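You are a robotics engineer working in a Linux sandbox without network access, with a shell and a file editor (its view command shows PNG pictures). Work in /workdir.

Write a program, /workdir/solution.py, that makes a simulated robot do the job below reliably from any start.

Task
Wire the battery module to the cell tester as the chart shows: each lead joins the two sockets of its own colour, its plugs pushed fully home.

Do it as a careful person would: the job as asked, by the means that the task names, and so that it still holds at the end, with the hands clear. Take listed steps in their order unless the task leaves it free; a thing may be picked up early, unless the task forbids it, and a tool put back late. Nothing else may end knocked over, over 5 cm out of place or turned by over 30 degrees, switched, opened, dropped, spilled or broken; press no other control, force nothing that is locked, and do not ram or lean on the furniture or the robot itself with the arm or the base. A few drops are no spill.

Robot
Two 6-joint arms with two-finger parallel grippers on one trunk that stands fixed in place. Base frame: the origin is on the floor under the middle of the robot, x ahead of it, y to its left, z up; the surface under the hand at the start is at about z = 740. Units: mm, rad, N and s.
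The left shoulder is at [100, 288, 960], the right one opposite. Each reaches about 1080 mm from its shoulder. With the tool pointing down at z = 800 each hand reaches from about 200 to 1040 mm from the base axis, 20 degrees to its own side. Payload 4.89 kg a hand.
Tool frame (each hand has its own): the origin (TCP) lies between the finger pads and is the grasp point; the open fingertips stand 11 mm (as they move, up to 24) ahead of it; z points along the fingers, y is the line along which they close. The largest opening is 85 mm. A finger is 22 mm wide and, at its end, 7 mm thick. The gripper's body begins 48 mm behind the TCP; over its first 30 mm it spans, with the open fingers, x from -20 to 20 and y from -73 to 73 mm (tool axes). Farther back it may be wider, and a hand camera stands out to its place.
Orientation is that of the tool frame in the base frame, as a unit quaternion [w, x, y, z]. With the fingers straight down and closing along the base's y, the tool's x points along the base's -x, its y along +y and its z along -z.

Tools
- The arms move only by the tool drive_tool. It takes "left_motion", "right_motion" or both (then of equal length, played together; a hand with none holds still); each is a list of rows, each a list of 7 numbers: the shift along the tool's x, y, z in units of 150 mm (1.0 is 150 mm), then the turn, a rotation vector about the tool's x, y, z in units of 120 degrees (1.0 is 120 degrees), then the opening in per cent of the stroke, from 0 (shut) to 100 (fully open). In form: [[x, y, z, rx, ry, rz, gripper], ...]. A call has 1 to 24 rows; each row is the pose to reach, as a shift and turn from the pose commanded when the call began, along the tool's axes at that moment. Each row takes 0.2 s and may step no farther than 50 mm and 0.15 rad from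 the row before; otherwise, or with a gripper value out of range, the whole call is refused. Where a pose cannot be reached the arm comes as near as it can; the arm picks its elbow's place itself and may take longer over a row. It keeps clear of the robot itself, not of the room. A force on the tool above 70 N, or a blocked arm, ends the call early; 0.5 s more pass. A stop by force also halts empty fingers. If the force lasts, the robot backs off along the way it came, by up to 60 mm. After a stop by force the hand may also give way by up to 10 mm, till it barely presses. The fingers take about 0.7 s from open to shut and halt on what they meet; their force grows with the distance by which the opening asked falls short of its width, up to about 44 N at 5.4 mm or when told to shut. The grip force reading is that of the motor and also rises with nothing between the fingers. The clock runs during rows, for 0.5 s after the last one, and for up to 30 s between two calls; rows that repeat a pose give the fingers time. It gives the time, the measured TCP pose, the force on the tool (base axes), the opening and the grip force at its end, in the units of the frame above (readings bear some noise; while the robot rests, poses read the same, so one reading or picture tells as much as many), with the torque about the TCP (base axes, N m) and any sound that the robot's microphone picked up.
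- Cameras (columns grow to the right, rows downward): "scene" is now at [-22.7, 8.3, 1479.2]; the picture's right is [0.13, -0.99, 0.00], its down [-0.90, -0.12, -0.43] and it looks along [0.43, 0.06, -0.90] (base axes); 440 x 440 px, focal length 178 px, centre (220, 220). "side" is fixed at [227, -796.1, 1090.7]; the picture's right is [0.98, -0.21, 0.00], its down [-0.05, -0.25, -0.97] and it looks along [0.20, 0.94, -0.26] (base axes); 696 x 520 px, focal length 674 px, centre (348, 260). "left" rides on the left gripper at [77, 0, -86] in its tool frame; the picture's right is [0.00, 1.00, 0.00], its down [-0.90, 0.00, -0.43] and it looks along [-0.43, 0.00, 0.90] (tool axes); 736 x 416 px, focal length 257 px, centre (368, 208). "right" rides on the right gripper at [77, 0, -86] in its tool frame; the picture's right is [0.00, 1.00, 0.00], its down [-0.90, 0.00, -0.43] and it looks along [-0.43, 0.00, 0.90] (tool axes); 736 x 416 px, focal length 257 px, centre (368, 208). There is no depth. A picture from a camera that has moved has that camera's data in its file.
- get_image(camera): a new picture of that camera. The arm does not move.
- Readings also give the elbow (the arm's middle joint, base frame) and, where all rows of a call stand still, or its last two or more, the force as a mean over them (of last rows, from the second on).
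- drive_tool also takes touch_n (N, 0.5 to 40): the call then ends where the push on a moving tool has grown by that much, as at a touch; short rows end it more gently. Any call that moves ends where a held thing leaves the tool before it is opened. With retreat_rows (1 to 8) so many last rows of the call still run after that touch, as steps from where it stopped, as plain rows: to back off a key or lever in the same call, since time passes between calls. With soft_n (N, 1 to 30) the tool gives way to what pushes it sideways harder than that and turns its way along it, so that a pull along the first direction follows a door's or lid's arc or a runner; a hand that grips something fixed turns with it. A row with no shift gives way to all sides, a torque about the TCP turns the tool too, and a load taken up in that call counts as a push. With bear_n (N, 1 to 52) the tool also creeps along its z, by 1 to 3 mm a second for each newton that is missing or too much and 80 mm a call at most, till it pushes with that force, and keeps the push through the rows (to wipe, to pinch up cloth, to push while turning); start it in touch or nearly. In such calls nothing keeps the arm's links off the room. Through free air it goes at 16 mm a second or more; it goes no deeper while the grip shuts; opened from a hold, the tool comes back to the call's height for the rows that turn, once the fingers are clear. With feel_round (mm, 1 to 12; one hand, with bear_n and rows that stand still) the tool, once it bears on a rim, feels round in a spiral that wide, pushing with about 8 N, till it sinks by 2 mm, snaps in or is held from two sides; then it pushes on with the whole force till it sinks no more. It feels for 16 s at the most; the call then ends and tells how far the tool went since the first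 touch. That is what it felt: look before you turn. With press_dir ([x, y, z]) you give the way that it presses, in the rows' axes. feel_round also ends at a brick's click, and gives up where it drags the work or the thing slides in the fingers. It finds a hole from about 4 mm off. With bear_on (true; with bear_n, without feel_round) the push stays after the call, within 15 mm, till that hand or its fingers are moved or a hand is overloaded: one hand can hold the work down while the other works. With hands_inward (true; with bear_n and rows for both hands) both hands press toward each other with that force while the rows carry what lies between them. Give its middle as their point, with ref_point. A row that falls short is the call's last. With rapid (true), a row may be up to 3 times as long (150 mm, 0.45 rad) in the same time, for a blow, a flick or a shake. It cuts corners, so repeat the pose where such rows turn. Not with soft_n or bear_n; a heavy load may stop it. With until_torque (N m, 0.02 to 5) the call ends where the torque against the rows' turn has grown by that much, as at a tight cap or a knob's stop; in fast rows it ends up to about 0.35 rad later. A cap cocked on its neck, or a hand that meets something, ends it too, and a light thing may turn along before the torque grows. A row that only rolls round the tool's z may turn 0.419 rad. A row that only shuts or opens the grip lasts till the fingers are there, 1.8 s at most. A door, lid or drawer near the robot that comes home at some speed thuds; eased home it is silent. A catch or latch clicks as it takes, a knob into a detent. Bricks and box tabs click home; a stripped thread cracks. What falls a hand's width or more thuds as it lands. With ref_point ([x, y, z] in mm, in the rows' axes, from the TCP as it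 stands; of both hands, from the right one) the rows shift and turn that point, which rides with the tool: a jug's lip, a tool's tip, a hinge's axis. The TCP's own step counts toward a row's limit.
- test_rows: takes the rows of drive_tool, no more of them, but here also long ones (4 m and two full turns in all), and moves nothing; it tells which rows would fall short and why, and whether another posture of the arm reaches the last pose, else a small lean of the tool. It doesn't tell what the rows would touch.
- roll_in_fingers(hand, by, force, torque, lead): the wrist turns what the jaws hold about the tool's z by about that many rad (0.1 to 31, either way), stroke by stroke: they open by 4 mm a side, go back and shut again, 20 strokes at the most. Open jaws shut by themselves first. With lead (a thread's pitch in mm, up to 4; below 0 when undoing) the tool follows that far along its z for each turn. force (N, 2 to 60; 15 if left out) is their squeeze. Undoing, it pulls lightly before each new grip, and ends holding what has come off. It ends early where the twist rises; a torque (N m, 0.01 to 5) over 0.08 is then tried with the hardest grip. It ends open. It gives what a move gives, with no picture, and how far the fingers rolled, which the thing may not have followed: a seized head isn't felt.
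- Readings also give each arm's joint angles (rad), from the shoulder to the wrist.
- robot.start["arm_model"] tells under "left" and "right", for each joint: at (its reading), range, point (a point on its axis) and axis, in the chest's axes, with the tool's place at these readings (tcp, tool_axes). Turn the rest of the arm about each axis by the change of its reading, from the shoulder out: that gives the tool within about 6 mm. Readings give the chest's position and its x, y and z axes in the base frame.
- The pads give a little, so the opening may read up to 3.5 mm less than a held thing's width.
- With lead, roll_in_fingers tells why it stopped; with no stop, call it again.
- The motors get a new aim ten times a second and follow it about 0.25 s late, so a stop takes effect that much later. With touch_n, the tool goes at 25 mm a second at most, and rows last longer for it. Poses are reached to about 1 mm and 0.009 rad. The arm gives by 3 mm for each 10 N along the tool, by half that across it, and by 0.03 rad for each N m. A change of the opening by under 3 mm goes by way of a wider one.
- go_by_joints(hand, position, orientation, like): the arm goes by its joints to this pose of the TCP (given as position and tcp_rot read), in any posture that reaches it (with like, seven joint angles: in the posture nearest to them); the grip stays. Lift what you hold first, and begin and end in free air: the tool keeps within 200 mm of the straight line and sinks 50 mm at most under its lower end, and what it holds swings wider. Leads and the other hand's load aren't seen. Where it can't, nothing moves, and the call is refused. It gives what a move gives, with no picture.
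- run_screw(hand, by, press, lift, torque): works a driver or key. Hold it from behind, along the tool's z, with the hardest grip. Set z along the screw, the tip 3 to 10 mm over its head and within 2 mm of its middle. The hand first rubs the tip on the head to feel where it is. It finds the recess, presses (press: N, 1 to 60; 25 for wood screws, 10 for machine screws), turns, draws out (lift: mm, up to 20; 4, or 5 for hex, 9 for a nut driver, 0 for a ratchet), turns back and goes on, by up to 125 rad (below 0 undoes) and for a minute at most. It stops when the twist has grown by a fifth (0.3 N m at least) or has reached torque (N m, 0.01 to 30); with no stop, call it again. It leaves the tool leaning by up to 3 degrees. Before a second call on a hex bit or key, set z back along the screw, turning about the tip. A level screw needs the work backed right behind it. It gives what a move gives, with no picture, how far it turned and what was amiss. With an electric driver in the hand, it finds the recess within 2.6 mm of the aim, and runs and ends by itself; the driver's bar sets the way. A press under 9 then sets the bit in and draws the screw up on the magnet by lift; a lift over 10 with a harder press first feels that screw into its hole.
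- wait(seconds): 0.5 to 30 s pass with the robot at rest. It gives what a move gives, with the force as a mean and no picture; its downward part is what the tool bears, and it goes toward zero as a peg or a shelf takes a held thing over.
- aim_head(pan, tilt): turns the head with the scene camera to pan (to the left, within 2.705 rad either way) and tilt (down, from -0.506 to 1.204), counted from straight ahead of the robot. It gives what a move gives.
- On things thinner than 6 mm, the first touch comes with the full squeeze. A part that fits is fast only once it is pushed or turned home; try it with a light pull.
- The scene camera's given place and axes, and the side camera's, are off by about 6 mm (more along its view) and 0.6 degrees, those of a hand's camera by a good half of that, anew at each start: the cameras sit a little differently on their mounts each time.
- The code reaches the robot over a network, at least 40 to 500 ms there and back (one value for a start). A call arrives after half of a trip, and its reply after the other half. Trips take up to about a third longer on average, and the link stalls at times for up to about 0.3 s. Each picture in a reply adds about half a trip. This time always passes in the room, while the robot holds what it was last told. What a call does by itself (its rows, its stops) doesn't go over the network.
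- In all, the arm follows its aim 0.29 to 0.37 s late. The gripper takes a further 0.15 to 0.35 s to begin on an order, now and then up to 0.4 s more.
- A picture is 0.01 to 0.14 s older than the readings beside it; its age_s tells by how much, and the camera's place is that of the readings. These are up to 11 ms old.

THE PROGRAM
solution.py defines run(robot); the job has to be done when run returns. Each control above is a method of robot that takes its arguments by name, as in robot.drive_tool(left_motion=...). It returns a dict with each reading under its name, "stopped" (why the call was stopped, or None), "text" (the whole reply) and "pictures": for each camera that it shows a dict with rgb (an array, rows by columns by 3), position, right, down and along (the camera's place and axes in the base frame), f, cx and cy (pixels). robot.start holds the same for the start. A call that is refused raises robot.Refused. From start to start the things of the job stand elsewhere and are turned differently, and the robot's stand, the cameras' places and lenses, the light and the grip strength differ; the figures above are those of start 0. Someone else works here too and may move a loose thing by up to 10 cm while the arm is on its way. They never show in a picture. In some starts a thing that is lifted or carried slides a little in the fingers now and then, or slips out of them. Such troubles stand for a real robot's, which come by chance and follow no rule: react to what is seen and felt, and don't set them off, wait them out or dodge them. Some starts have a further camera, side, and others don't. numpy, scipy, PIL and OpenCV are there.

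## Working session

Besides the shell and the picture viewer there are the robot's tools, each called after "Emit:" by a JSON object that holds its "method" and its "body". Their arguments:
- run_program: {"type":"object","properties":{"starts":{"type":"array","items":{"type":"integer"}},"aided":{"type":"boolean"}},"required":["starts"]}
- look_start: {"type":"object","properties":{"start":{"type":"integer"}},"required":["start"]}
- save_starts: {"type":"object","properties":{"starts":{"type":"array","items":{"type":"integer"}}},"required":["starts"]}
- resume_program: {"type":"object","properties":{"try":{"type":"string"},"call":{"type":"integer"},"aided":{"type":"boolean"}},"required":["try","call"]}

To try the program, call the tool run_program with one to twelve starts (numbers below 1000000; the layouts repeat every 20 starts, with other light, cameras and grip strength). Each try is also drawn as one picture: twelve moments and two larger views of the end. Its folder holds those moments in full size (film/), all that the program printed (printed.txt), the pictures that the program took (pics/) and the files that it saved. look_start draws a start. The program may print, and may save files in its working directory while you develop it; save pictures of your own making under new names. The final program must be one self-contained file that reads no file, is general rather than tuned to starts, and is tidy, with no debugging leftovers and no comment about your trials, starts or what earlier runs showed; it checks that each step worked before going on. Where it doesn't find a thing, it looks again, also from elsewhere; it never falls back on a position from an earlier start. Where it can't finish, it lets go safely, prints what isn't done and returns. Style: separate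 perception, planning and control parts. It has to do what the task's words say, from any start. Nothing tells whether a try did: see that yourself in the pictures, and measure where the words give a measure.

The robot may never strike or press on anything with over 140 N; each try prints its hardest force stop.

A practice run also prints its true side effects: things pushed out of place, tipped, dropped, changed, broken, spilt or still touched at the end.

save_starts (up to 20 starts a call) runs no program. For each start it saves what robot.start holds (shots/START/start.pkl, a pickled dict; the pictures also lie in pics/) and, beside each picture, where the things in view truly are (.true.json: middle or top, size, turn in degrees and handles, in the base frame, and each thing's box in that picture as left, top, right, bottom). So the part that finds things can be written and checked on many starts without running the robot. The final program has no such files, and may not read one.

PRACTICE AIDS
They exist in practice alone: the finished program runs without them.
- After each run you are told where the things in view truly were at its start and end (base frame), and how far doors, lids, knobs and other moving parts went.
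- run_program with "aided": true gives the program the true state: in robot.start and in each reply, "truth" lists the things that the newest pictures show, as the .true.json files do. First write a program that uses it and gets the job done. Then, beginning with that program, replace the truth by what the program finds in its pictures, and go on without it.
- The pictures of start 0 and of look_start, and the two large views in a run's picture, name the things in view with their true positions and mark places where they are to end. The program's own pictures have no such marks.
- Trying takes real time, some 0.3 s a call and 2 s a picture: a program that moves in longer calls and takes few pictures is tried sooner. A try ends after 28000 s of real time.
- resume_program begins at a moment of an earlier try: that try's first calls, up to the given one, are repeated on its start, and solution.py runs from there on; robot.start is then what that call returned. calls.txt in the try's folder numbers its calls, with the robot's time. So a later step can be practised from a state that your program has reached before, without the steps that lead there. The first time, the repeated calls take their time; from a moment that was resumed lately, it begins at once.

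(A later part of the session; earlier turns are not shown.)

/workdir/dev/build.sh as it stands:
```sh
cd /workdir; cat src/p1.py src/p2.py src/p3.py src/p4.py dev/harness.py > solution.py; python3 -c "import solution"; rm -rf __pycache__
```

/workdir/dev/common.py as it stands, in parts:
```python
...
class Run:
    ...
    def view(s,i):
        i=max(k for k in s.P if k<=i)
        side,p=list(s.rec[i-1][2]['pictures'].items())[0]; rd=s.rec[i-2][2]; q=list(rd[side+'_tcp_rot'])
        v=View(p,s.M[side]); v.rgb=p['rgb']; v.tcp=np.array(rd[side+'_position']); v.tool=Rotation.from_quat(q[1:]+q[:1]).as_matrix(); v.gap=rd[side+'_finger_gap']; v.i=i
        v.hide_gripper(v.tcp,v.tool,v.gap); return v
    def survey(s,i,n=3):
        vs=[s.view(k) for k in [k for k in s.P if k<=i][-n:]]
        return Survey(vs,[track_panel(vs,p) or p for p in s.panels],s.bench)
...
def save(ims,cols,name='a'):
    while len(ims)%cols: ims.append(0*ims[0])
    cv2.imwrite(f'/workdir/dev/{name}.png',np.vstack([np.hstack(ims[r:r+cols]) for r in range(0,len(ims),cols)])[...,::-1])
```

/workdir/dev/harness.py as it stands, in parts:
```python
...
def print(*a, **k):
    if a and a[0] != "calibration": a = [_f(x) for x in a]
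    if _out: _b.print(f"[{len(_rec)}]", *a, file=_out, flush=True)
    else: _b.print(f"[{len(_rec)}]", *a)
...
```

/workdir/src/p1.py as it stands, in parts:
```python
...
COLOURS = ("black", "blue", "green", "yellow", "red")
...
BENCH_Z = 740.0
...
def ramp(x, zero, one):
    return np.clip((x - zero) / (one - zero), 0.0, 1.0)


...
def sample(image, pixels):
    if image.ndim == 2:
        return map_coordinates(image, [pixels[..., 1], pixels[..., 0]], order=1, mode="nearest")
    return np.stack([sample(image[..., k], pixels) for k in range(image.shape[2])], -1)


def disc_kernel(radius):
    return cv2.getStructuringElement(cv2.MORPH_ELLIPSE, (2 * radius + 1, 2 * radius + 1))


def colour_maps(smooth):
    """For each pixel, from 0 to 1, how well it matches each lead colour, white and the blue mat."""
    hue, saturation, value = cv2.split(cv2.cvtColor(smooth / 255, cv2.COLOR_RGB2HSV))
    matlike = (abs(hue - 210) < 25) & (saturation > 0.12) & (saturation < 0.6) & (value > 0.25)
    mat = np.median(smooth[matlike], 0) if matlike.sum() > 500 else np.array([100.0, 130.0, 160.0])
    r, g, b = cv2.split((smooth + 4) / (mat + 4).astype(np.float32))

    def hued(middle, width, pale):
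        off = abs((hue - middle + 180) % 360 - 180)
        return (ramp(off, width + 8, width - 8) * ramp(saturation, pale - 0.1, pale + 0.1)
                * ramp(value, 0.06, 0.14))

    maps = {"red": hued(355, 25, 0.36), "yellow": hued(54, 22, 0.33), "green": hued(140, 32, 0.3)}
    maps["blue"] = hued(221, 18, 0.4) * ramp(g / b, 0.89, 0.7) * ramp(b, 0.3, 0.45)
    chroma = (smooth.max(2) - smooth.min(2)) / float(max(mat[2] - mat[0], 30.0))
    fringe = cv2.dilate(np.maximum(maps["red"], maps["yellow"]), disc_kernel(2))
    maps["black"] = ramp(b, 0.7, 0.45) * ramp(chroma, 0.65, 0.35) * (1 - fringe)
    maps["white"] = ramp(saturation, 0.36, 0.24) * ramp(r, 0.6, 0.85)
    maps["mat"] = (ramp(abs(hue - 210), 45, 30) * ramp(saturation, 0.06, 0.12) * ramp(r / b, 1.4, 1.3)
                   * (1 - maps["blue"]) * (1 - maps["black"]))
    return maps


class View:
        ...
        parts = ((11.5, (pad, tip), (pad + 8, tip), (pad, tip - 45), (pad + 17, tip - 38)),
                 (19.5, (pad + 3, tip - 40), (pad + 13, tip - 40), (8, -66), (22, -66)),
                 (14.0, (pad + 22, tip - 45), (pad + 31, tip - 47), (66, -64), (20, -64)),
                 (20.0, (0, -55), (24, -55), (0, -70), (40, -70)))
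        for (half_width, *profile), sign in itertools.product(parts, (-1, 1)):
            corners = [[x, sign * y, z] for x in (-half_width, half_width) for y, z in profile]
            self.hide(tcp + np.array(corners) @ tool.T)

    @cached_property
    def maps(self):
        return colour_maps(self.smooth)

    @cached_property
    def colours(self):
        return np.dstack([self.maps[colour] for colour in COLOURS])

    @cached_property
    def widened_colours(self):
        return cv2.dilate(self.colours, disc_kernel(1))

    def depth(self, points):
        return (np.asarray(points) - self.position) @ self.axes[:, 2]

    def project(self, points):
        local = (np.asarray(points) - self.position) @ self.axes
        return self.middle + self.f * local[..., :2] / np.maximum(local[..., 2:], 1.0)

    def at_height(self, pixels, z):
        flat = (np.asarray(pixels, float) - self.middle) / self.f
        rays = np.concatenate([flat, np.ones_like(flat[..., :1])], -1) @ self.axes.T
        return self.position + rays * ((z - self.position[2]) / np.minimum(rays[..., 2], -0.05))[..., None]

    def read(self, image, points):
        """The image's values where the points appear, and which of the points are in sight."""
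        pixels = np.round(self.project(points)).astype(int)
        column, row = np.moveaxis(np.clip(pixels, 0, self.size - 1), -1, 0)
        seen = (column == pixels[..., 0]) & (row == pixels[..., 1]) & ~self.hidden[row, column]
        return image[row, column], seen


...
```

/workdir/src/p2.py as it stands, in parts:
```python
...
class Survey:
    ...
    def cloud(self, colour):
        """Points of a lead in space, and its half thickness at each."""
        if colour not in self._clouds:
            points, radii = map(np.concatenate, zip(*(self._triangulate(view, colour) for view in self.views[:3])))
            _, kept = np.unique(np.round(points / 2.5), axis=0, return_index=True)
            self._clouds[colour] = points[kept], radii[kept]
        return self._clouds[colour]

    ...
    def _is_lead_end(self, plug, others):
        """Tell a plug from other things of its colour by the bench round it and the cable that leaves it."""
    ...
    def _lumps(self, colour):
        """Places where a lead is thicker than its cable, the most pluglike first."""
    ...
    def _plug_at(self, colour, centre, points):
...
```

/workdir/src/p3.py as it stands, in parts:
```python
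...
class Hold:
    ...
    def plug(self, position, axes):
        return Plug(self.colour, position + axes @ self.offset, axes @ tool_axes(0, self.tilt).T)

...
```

View /workdir/dev/a.png

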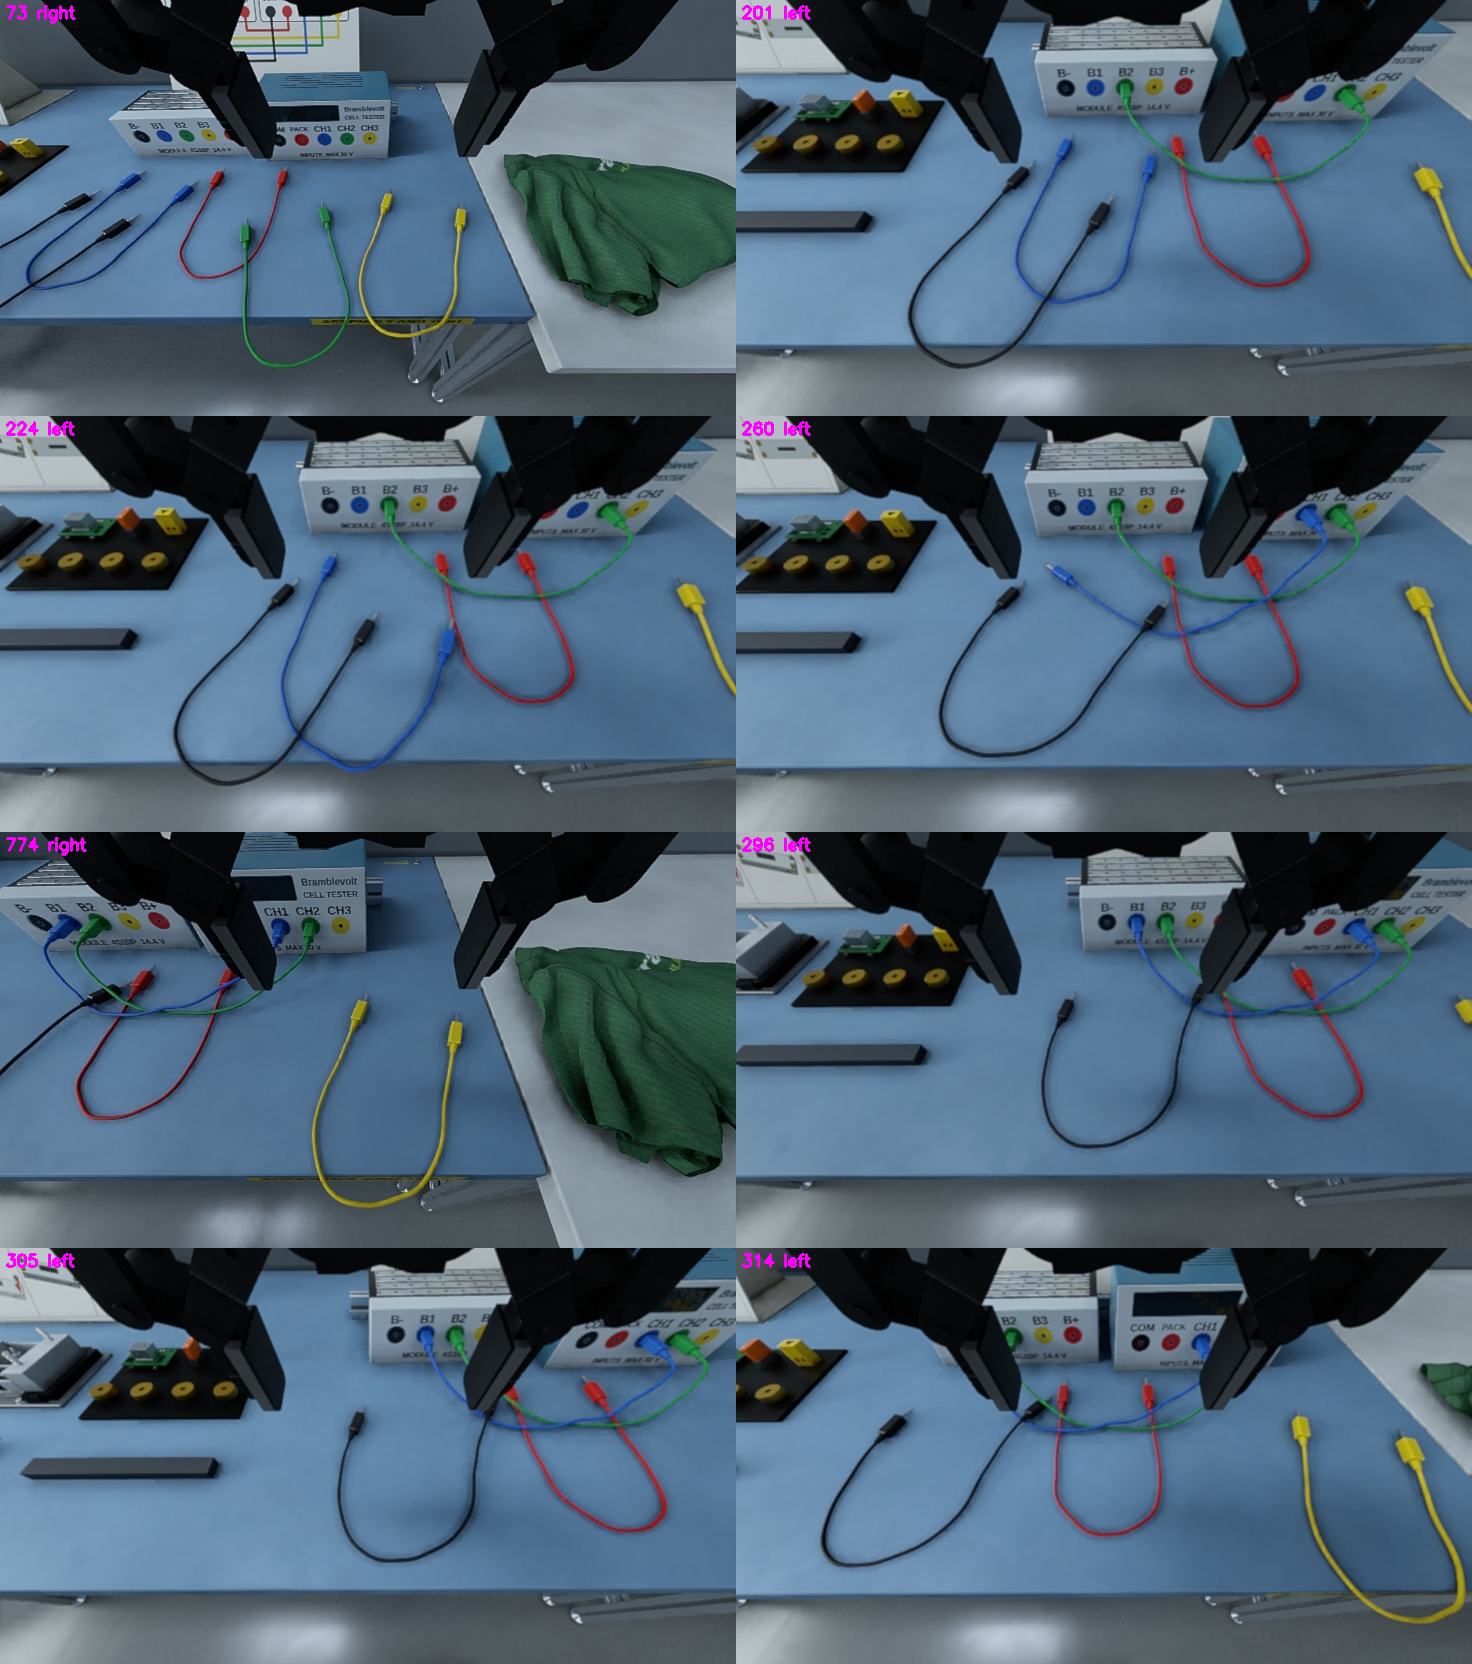

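```bash
cd /workdir && cat dev/sv.py; cat > dev/t10.py <<'E'
exec(open('/workdir/dev/common.py').read())
R=Run(sys.argv[1]); S=R.survey(int(sys.argv[2])); c=sys.argv[3]
pts=S.cloud(c)[0]
for l in S._lumps(c)[:14]:
    f=S._plug_at(c,l,pts[np.linalg.norm(pts-l,axis=1)<30])
    print(l.round(), None if f is None else (f.centre.round(),round(f.yaw,2),round(f.pitch,2),round(f.misfit,2),S._is_lead_end(f,[])))
E
python3 dev/t10.py 008_start36 296 black; python3 dev/sv.py 008_start36 296 black
```

```text
# sv.py run call colour [colour...]: draw clouds and plugs of the survey that ended at that call
exec(open('/workdir/dev/common.py').read())
R=Run(sys.argv[1]); S=R.survey(int(sys.argv[2])); ims=[v.rgb.copy() for v in S.views]
for c in sys.argv[3:]:
    pts,r=S.cloud(c); ps=S.loose_plugs(c)
    print(c,len(pts),[(p.centre.round(),round(p.yaw,2),round(p.pitch,2),round(p.misfit,2)) for p in ps])
    for v,im in zip(S.views[:2],ims):
        for u in v.project(pts).round().astype(int):
            if 0<=u[0]<736 and 0<=u[1]<416: im[u[1],u[0]]=RGB[c]
        for p in ps: draw(im,v,p)
ims.append(np.dstack([S.views[2].maps[sys.argv[3]]*255]*3).astype(np.uint8))
save([im[::-1,::-1] for im in ims],2)
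[461. 412. 749.] (array([463., 419., 743.]), 1.75, -0.56, 0.3, False)
[336. 152. 747.] (array([337., 144., 741.]), -1.54, -0.49, 0.29, False)
[553.  93. 746.] (array([553.,  92., 748.]), -0.54, -0.1, 0.03, False)
[577. 402. 767.] (array([591., 411., 761.]), -0.54, 1.26, 0.13, False)
[527. 262. 743.] (array([528., 261., 744.]), -0.29, -0.02, 0.04, False)
[664. 568. 748.] (array([672., 573., 743.]), -0.21, -0.41, 0.2, False)
[647. 545. 763.] (array([642., 547., 764.]), -2.5, 0.29, 0.17, False)
[592. 416. 742.] (array([602., 412., 757.]), -0.0, 0.49, 0.17, False)
[ 766. -306.  738.] None
[336.  77. 758.] (array([334.,  76., 751.]), 3.13, -1.34, 0.43, False)
black 825 []
```

View /workdir/dev/a.png

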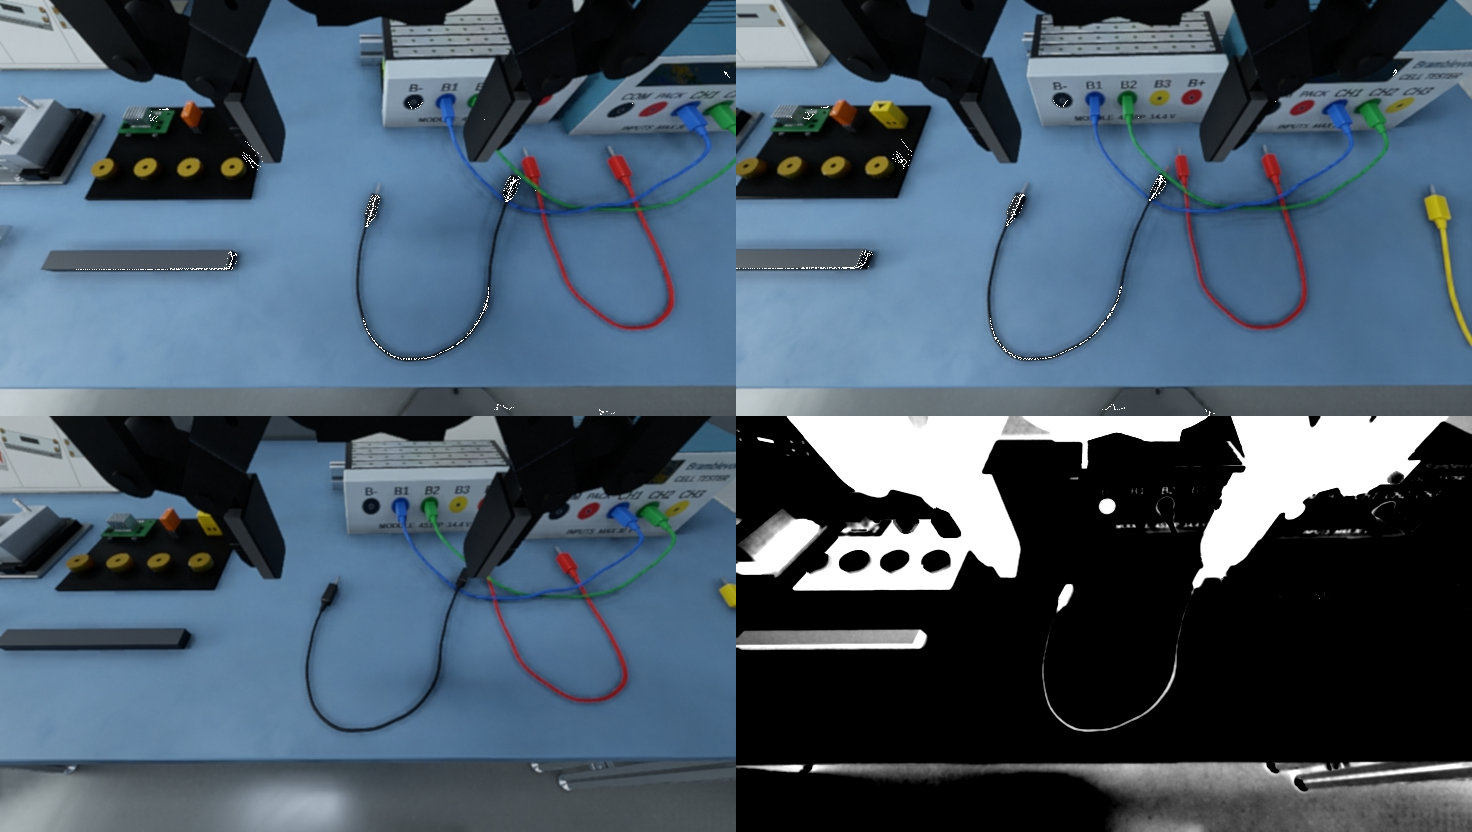

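```bash
cd /workdir && for s in 9 13; do echo == $s; grep -E "ends|pull|clutter|Trying|cable|push" runs/008_start$s/out.txt | cut -c1-125 | sed 's/ push.*/ push/' | uniq | grep -v "push" | awk '/ends/{e=$0;next} {if(e)print e; e=""; print}' | grep -v " cable [0-9]"; done; echo == 17; grep -B14 -A3 Trying runs/008_start17/out.txt | grep -v depth | cut -c1-125; echo == 12;  grep -B5 -A3 Trying runs/008_start12/out.txt | grep -v depth | cut -c1-125
```

```text
== 9
[152] ends blue (448 219 745 -.07 .00 .02) (440 107 745 -.07 .01 .02)
[152] pull (440 107 745) 10.7 (401 110 746 -.05 14.0 341 110 .00)
[314] ends black (503 384 744 .01 .02 .03) (361 423 747 -1.4 -.01 .28) (356 533 749 -1.5 .03 .34)
[318]   clutter .00 0 1113
[318]   clutter 3.5 0 1170
[318] pull (503 384 744) 208 None
[318] Trying again: the cable has no free stretch
[329] ends black (503 383 745 .01 .04 .03) (362 417 746 -2.2 .99 .25) (357 529 748 -1.5 -.05 .35)
[329] pull (362 417 746) 273 None
[329] Trying again: the cable has no free stretch
[338] ends black (502 383 745 .01 .02 .03) (361 422 746 -1.4 .11 .25) (355 546 751 -1.5 -.01 .40)
[342]   clutter .00 0 1106
[342]   clutter 3.5 0 1187
[342] pull (502 383 745) 207 None
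[342] Trying again: the cable has no free stretch
[353] ends black (503 384 744 .02 .01 .03) (362 417 747 -2.2 .98 .21) (358 463 750 -1.4 -.14 .36) (355 544 750 -1.5 .04 .39)
[353] pull (362 417 747) 273 None
[353] Trying again: the cable has no free stretch
[362] ends black (503 383 744 .01 .03 .04) (361 424 747 -1.4 .04 .27) (356 530 749 -1.5 .12 .38)
[366]   clutter .00 0 1132
[366]   clutter 3.5 0 1220
[366] pull (503 383 744) 207 None
[366] Trying again: the cable has no free stretch
[377] ends black (361 423 748 -1.4 .03 .27) (355 536 750 -1.5 .08 .37)
[377] pull (355 536 750) 385 (351 495 758 1.5 14.0 276 495 .00)
[385]   cable .00 (.23 -.25 4.8)
[385] Trying again: the fingers missed the cable
[397] ends black (502 383 745 .01 .02 .04) (361 424 748 -1.4 .02 .28) (356 532 750 -1.5 .10 .36)
[401]   clutter .00 0 1120
[401]   clutter 3.5 0 1198
[401] pull (502 383 745) 204 None
[401] Trying again: the cable has no free stretch
[412] ends black (362 420 746 .00 -1.1 .24) (354 546 754 -1.5 .20 .40)
[412] pull (362 420 746) 276 None
[412] Trying again: the cable has no free stretch
[421] ends black (363 421 745 .07 -1.1 .21) (356 530 749 -1.5 -.04 .36) (358 494 749 -1.4 -.11 .41)
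[421] pull (363 421 745) 277 (350 429 766 -1.6 14.0 275 429 .57)
[428]   cable .20 (.71 .41 .22)
[428] Trying again: the fingers missed the cable
[526] ends red (441 66.9 745 -.05 -.01 .12) (447 -49.2 744 -.03 .06 .14)
[526] pull (441 66.9 745) -47.7 (370 71.8 741 -.09 14.0 266 132 .00)
[549] ends red (338 127 745 .16 -.03 .04) (449 -48.3 748 2.9 .46 .14)
[549] pull (449 -48.3 748) -40.4 (378 -38.5 743 -.08 14.0 262 -69.5 .00)
== 13
[156] ends green (577 -131 746 -.26 .02 .05) (607 -22.9 745 -.30 .13 .13)
[156] pull (607 -22.9 745) -37.6 (498 6.6 742 -.27 14.0 397 -20.6 .00)
[248] ends black (576 306 745 -.05 .03 .04) (611 186 750 .06 -.10 .08)
[248] pull (611 186 750) -36.8 None
[248] Trying again: the cable has no free stretch
[257] ends black (576 306 745 -.05 .04 .04) (611 185 747 -3.0 .04 .10)
[257] pull (611 185 747) -37.2 None
[257] Trying again: the cable has no free stretch
[266] ends black (576 306 745 -.05 .04 .04) (610 186 749 -3.0 -.06 .10) (622 184 757 -.27 .52 .30)
[266] pull (610 186 749) -38.0 None
[266] Trying again: the cable has no free stretch
[275] ends black (575 306 745 -.05 .01 .04) (611 186 750 .07 -.13 .09)
[275] pull (611 186 750) -37.0 None
[275] Trying again: the cable has no free stretch
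[284] ends black (575 306 745 -.05 .03 .04) (609 186 749 -3.0 -.02 .11)
[284] pull (609 186 749) -38.4 None
[284] Trying again: the cable has no free stretch
[293] ends black (575 306 745 -.05 .03 .04) (611 185 748 -2.9 -.06 .10)
[293] pull (611 185 748) -37.1 None
[293] Trying again: the cable has no free stretch
[302] ends black (575 306 745 -.05 .03 .03) (610 186 748 -3.0 .03 .11)
[302] pull (610 186 748) -37.8 None
[302] Trying again: the cable has no free stretch
[311] ends black (576 306 745 -.05 .02 .04) (613 186 749 .07 -.06 .09)
[311] pull (613 186 749) -35.2 (431 212 745 -.97 14.0 315 243 .00)
[335] ends black (480 301 744 -.07 .00 .03) (496 189 743 -.20 .02 .11)
[339]   clutter .00 3 7
[339]   clutter 3.5 3 0
[474] ends red (566 161 746 -.22 .01 .06) (556 95.6 745 .03 -.07 .07)
[474] pull (566 161 746) -62.9 (480 184 742 -.26 14.0 364 153 .00)
[497] ends red (455 150 746 -.15 -.00 .04) (555 96.4 746 .06 -.10 .08)
[497] pull (555 96.4 746) -47.2 (462 81.8 742 .34 14.0 331 117 .00)
[521] ends red (423 133 745 .13 -.03 .04) (455 150 746 -.15 -.02 .04)
[525]   clutter .00 1 62
[525]   clutter 3.5 1 57
[525] pull (423 133 745) 82.0 (382 128 745 .17 14.0 363 55.5 .00)
[583] ends red (463 153 744 .99 -.02 .04)
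[587]   clutter .00 0 1
== 17
[229]   push 18.3 (-21.6 -3.2 3.4)
[245] ends black
[254] ends black
[263] ends black (437 323 744 .42 .01 .03)
[274] ends black (515 214 747 -2.8 .23 .08)
[274] Trying again: a plug wasn't found
[285] ends black
[294] ends black
[303] ends black (437 324 743 .42 .01 .03)
[314] ends black (514 214 747 -2.8 .22 .06)
[314] Trying again: a plug wasn't found
[325] ends black
[334] ends black
[343] ends black (438 324 742 .42 .02 .03)
[354] ends black (514 213 748 -2.7 .24 .05) (241 -124 740 1.6 .26 .25)
[354] pull (514 213 748) -28.4 None
[354] Trying again: the cable has no free stretch
[363] ends black (436 322 746 .41 .03 .03) (511 210 750 -2.7 .06 .12)
[363] pull (511 210 750) -12.1 (388 153 762 .16 14.0 268 153 .00)
[372]   cable 1.7 (.56 .05 .21)
== 12
[329] pick yellow (317 -126) 1.2 .04 free (-1.1 -1.4 1.3) .03 .05 True
[329]   clutter .00 1 9
[329]   clutter 3.5 1 12
[329] pull (314 -130 746) 170 (321 -308 742 -.71 14.0 321 -368 .00)
[339]   cable 2.7 (.12 .24 1.5)
[341] Trying again: the pose is out of reach
[353] ends yellow (310 -170 745 1.4 .01 .04) (528 -290 745 .47 -.00 .04) (292 -250 747 -1.8 .19 .28) (293 -302 748 1.9 .28 .3
```

```bash
cd /workdir && cat > dev/m.py <<'E'
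# m.py cols run:call ... : montage over several runs
exec(open('/workdir/dev/common.py').read())
ims=[];Rs={}
for a in sys.argv[2:]:
    r,i=a.split(':'); R=Rs.setdefault(r,None) or Run(r); Rs[r]=R; v=R.view(int(i)); im=v.rgb[::-1,::-1].copy(); cv2.putText(im,f'{r} {v.i}',(5,18),0,.55,(255,0,255),2); ims.append(im)
save(ims,int(sys.argv[1]))
E
python3 dev/m.py 2 008_start9:314 008_start9:318 008_start9:440 008_start13:248 008_start17:245 008_start12:325; grep -A3 "^\[428\] Try" runs/008_start9/out.txt | cut -c1-150
```

```text
[428] Trying again: the fingers missed the cable
[440] ends black (502 383 745 .01 .01 .03) (503 271 745 .00 .05 .04) (362 420 747 .32 -1.2 .29) (357 525 748 -1.5 .02 .41)
[440]   depth black 32.1 .82
[440]   depth black 36.0 .81
```

View /workdir/dev/a.png

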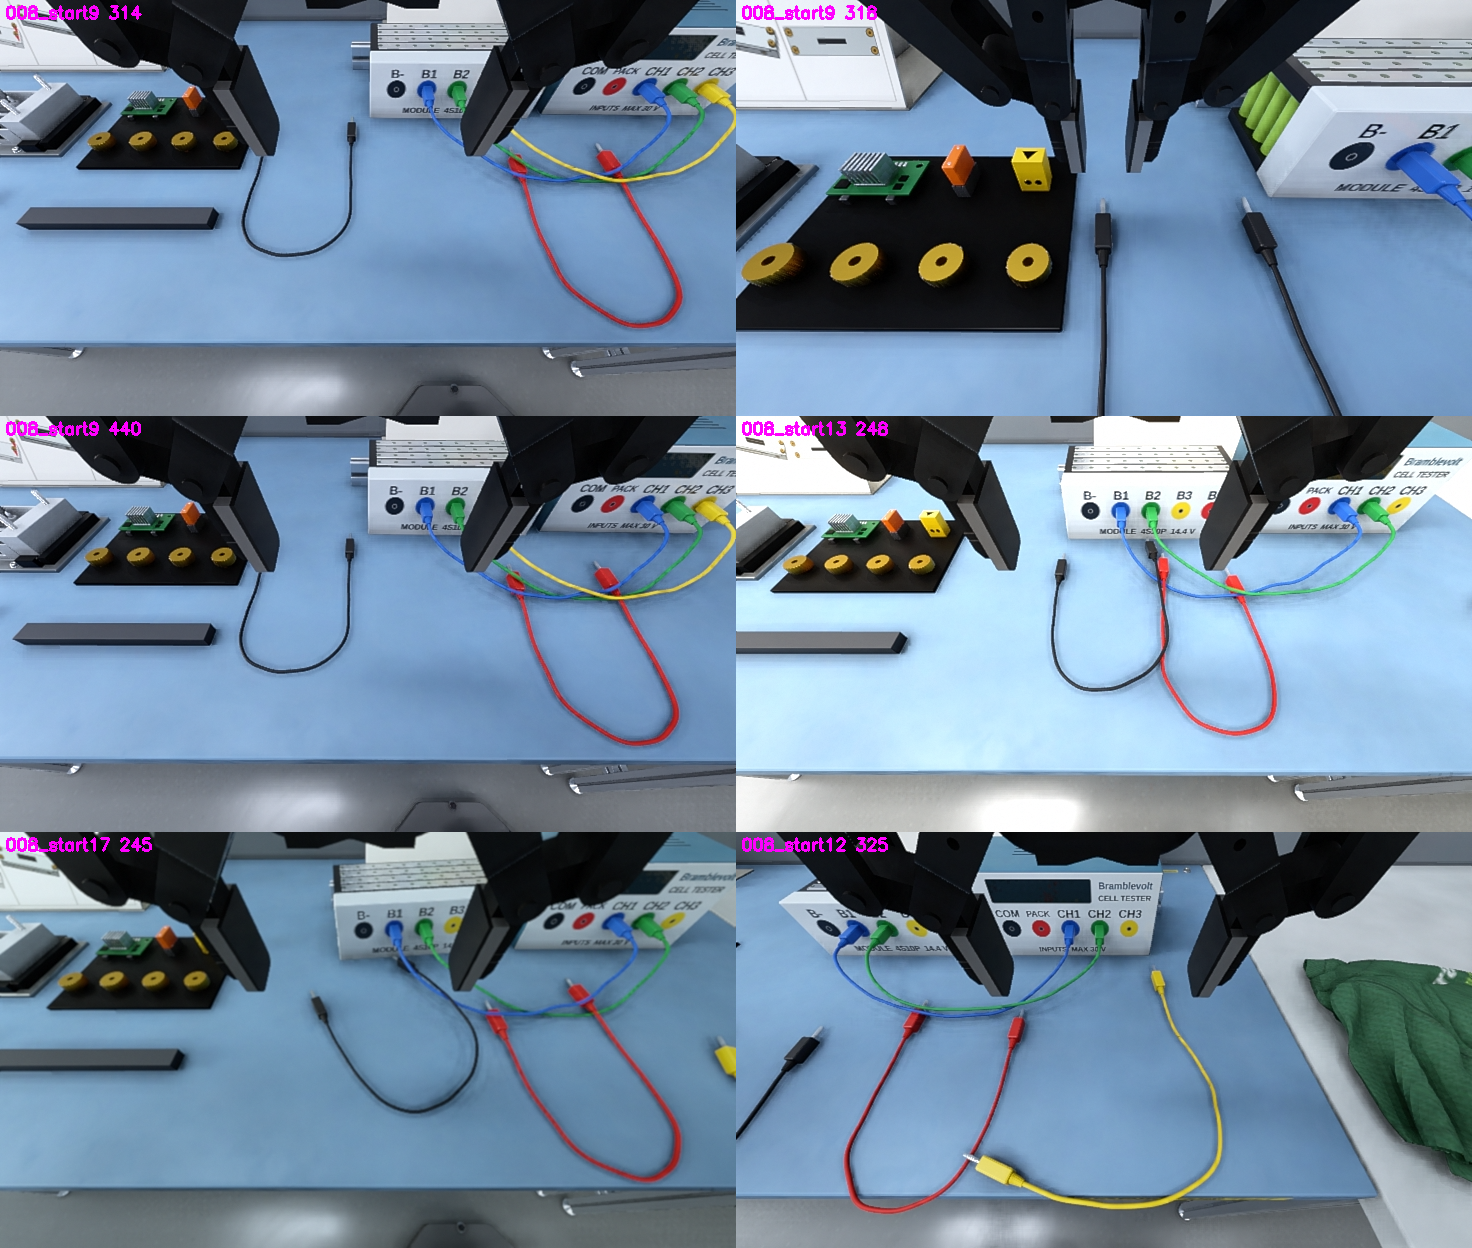

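```bash
cd /workdir && cp -r src dev/src_v2 && python3 - <<'E'
s=open('src/p1.py').read()
old=s[s.index("    chroma = (smooth.max(2)"):s.index("    return maps\n")]
new='''    coloured = np.max(list(maps.values()), 0)
    chroma = (smooth.max(2) - smooth.min(2)) / float(max(mat[2] - mat[0], 30.0))
    fringe = cv2.dilate(np.maximum(maps["red"], maps["yellow"]), disc_kernel(2))
    maps["black"] = ramp(b, 0.7, 0.45) * ramp(chroma, 0.65, 0.35) * (1 - fringe)
    light = np.minimum(np.maximum(g, b), 1.1)
    groove = ramp(light / cv2.morphologyEx(light, cv2.MORPH_CLOSE, disc_kernel(4)), 0.8, 0.62)
    maps["black"] = np.maximum(maps["black"], groove * (1 - cv2.dilate(coloured, disc_kernel(2))))
    maps["white"] = ramp(saturation, 0.36, 0.24) * ramp(r, 0.6, 0.85)
    bluish = ramp(abs(hue - 210), 45, 30) * ramp(saturation, 0.06, 0.12) * ramp(r / b, 1.4, 1.3)
    maps["mat"] = bluish * (1 - maps["blue"]) * (1 - maps["black"])
    maps["dull"] = (1 - maps["mat"]) * (1 - coloured) * ramp(b, 0.85, 0.75)
'''
s=s.replace(old,new)
s=s.replace('''    def depth(self, points):''','''    @cached_property
    def scale(self):
        """Each pixel's width on the bench."""
        pixels = np.moveaxis(np.indices(self.hidden.shape)[::-1], 0, -1)
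        return self.depth(self.at_height(pixels, BENCH_Z)) / self.f

    @cached_property
    def bulk(self):
        """Where things show that are dark or of a lead's colour, but too large for a plug."""
        def inset(mask):
            return cv2.distanceTransform(mask.astype(np.uint8), cv2.DIST_L2, 5) * self.scale

        core = np.any([inset(self.maps[colour] > 0.4) > 14 for colour in COLOURS[1:]], 0)
        _, labels, boxes, middles = cv2.connectedComponentsWithStats(
            np.uint8(inset((self.maps["dull"] > 0.4) & ~self.hidden) > 6))
        large = boxes[:, 2:4].max(1) * sample(self.scale, middles) > 55
        return (inset(~core) < 24) | (inset(~large[labels] | (labels == 0)) < 11)

    def depth(self, points):''')
open('src/p1.py','w').write(s)
E
cat > dev/t11.py <<'E'
exec(open('/workdir/dev/common.py').read())
ims=[];Rs={}
for a in sys.argv[1:]:
    r,i=a.split(':'); R=Rs.get(r) or Run(r); Rs[r]=R; v=R.view(int(i)); m=v.maps
    im=np.dstack([m['black']*255,m['black']*255,m['black']*255])*~v.hidden[...,None]
    im=im*.8+np.dstack([v.bulk*90,m['dull']*50,m['mat']*70]); im=np.clip(im,0,255).astype(np.uint8)[::-1,::-1].copy()
    cv2.putText(im,f'{r} {v.i}',(5,18),0,.55,(255,0,255),2); ims.append(im)
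save(ims,2)
E
python3 dev/t11.py 008_start9:314 008_start9:308 008_start36:296 008_start13:248 008_start17:245 008_start19:333 008_start31:73 008_start15:73
```

```text
(no output)
```

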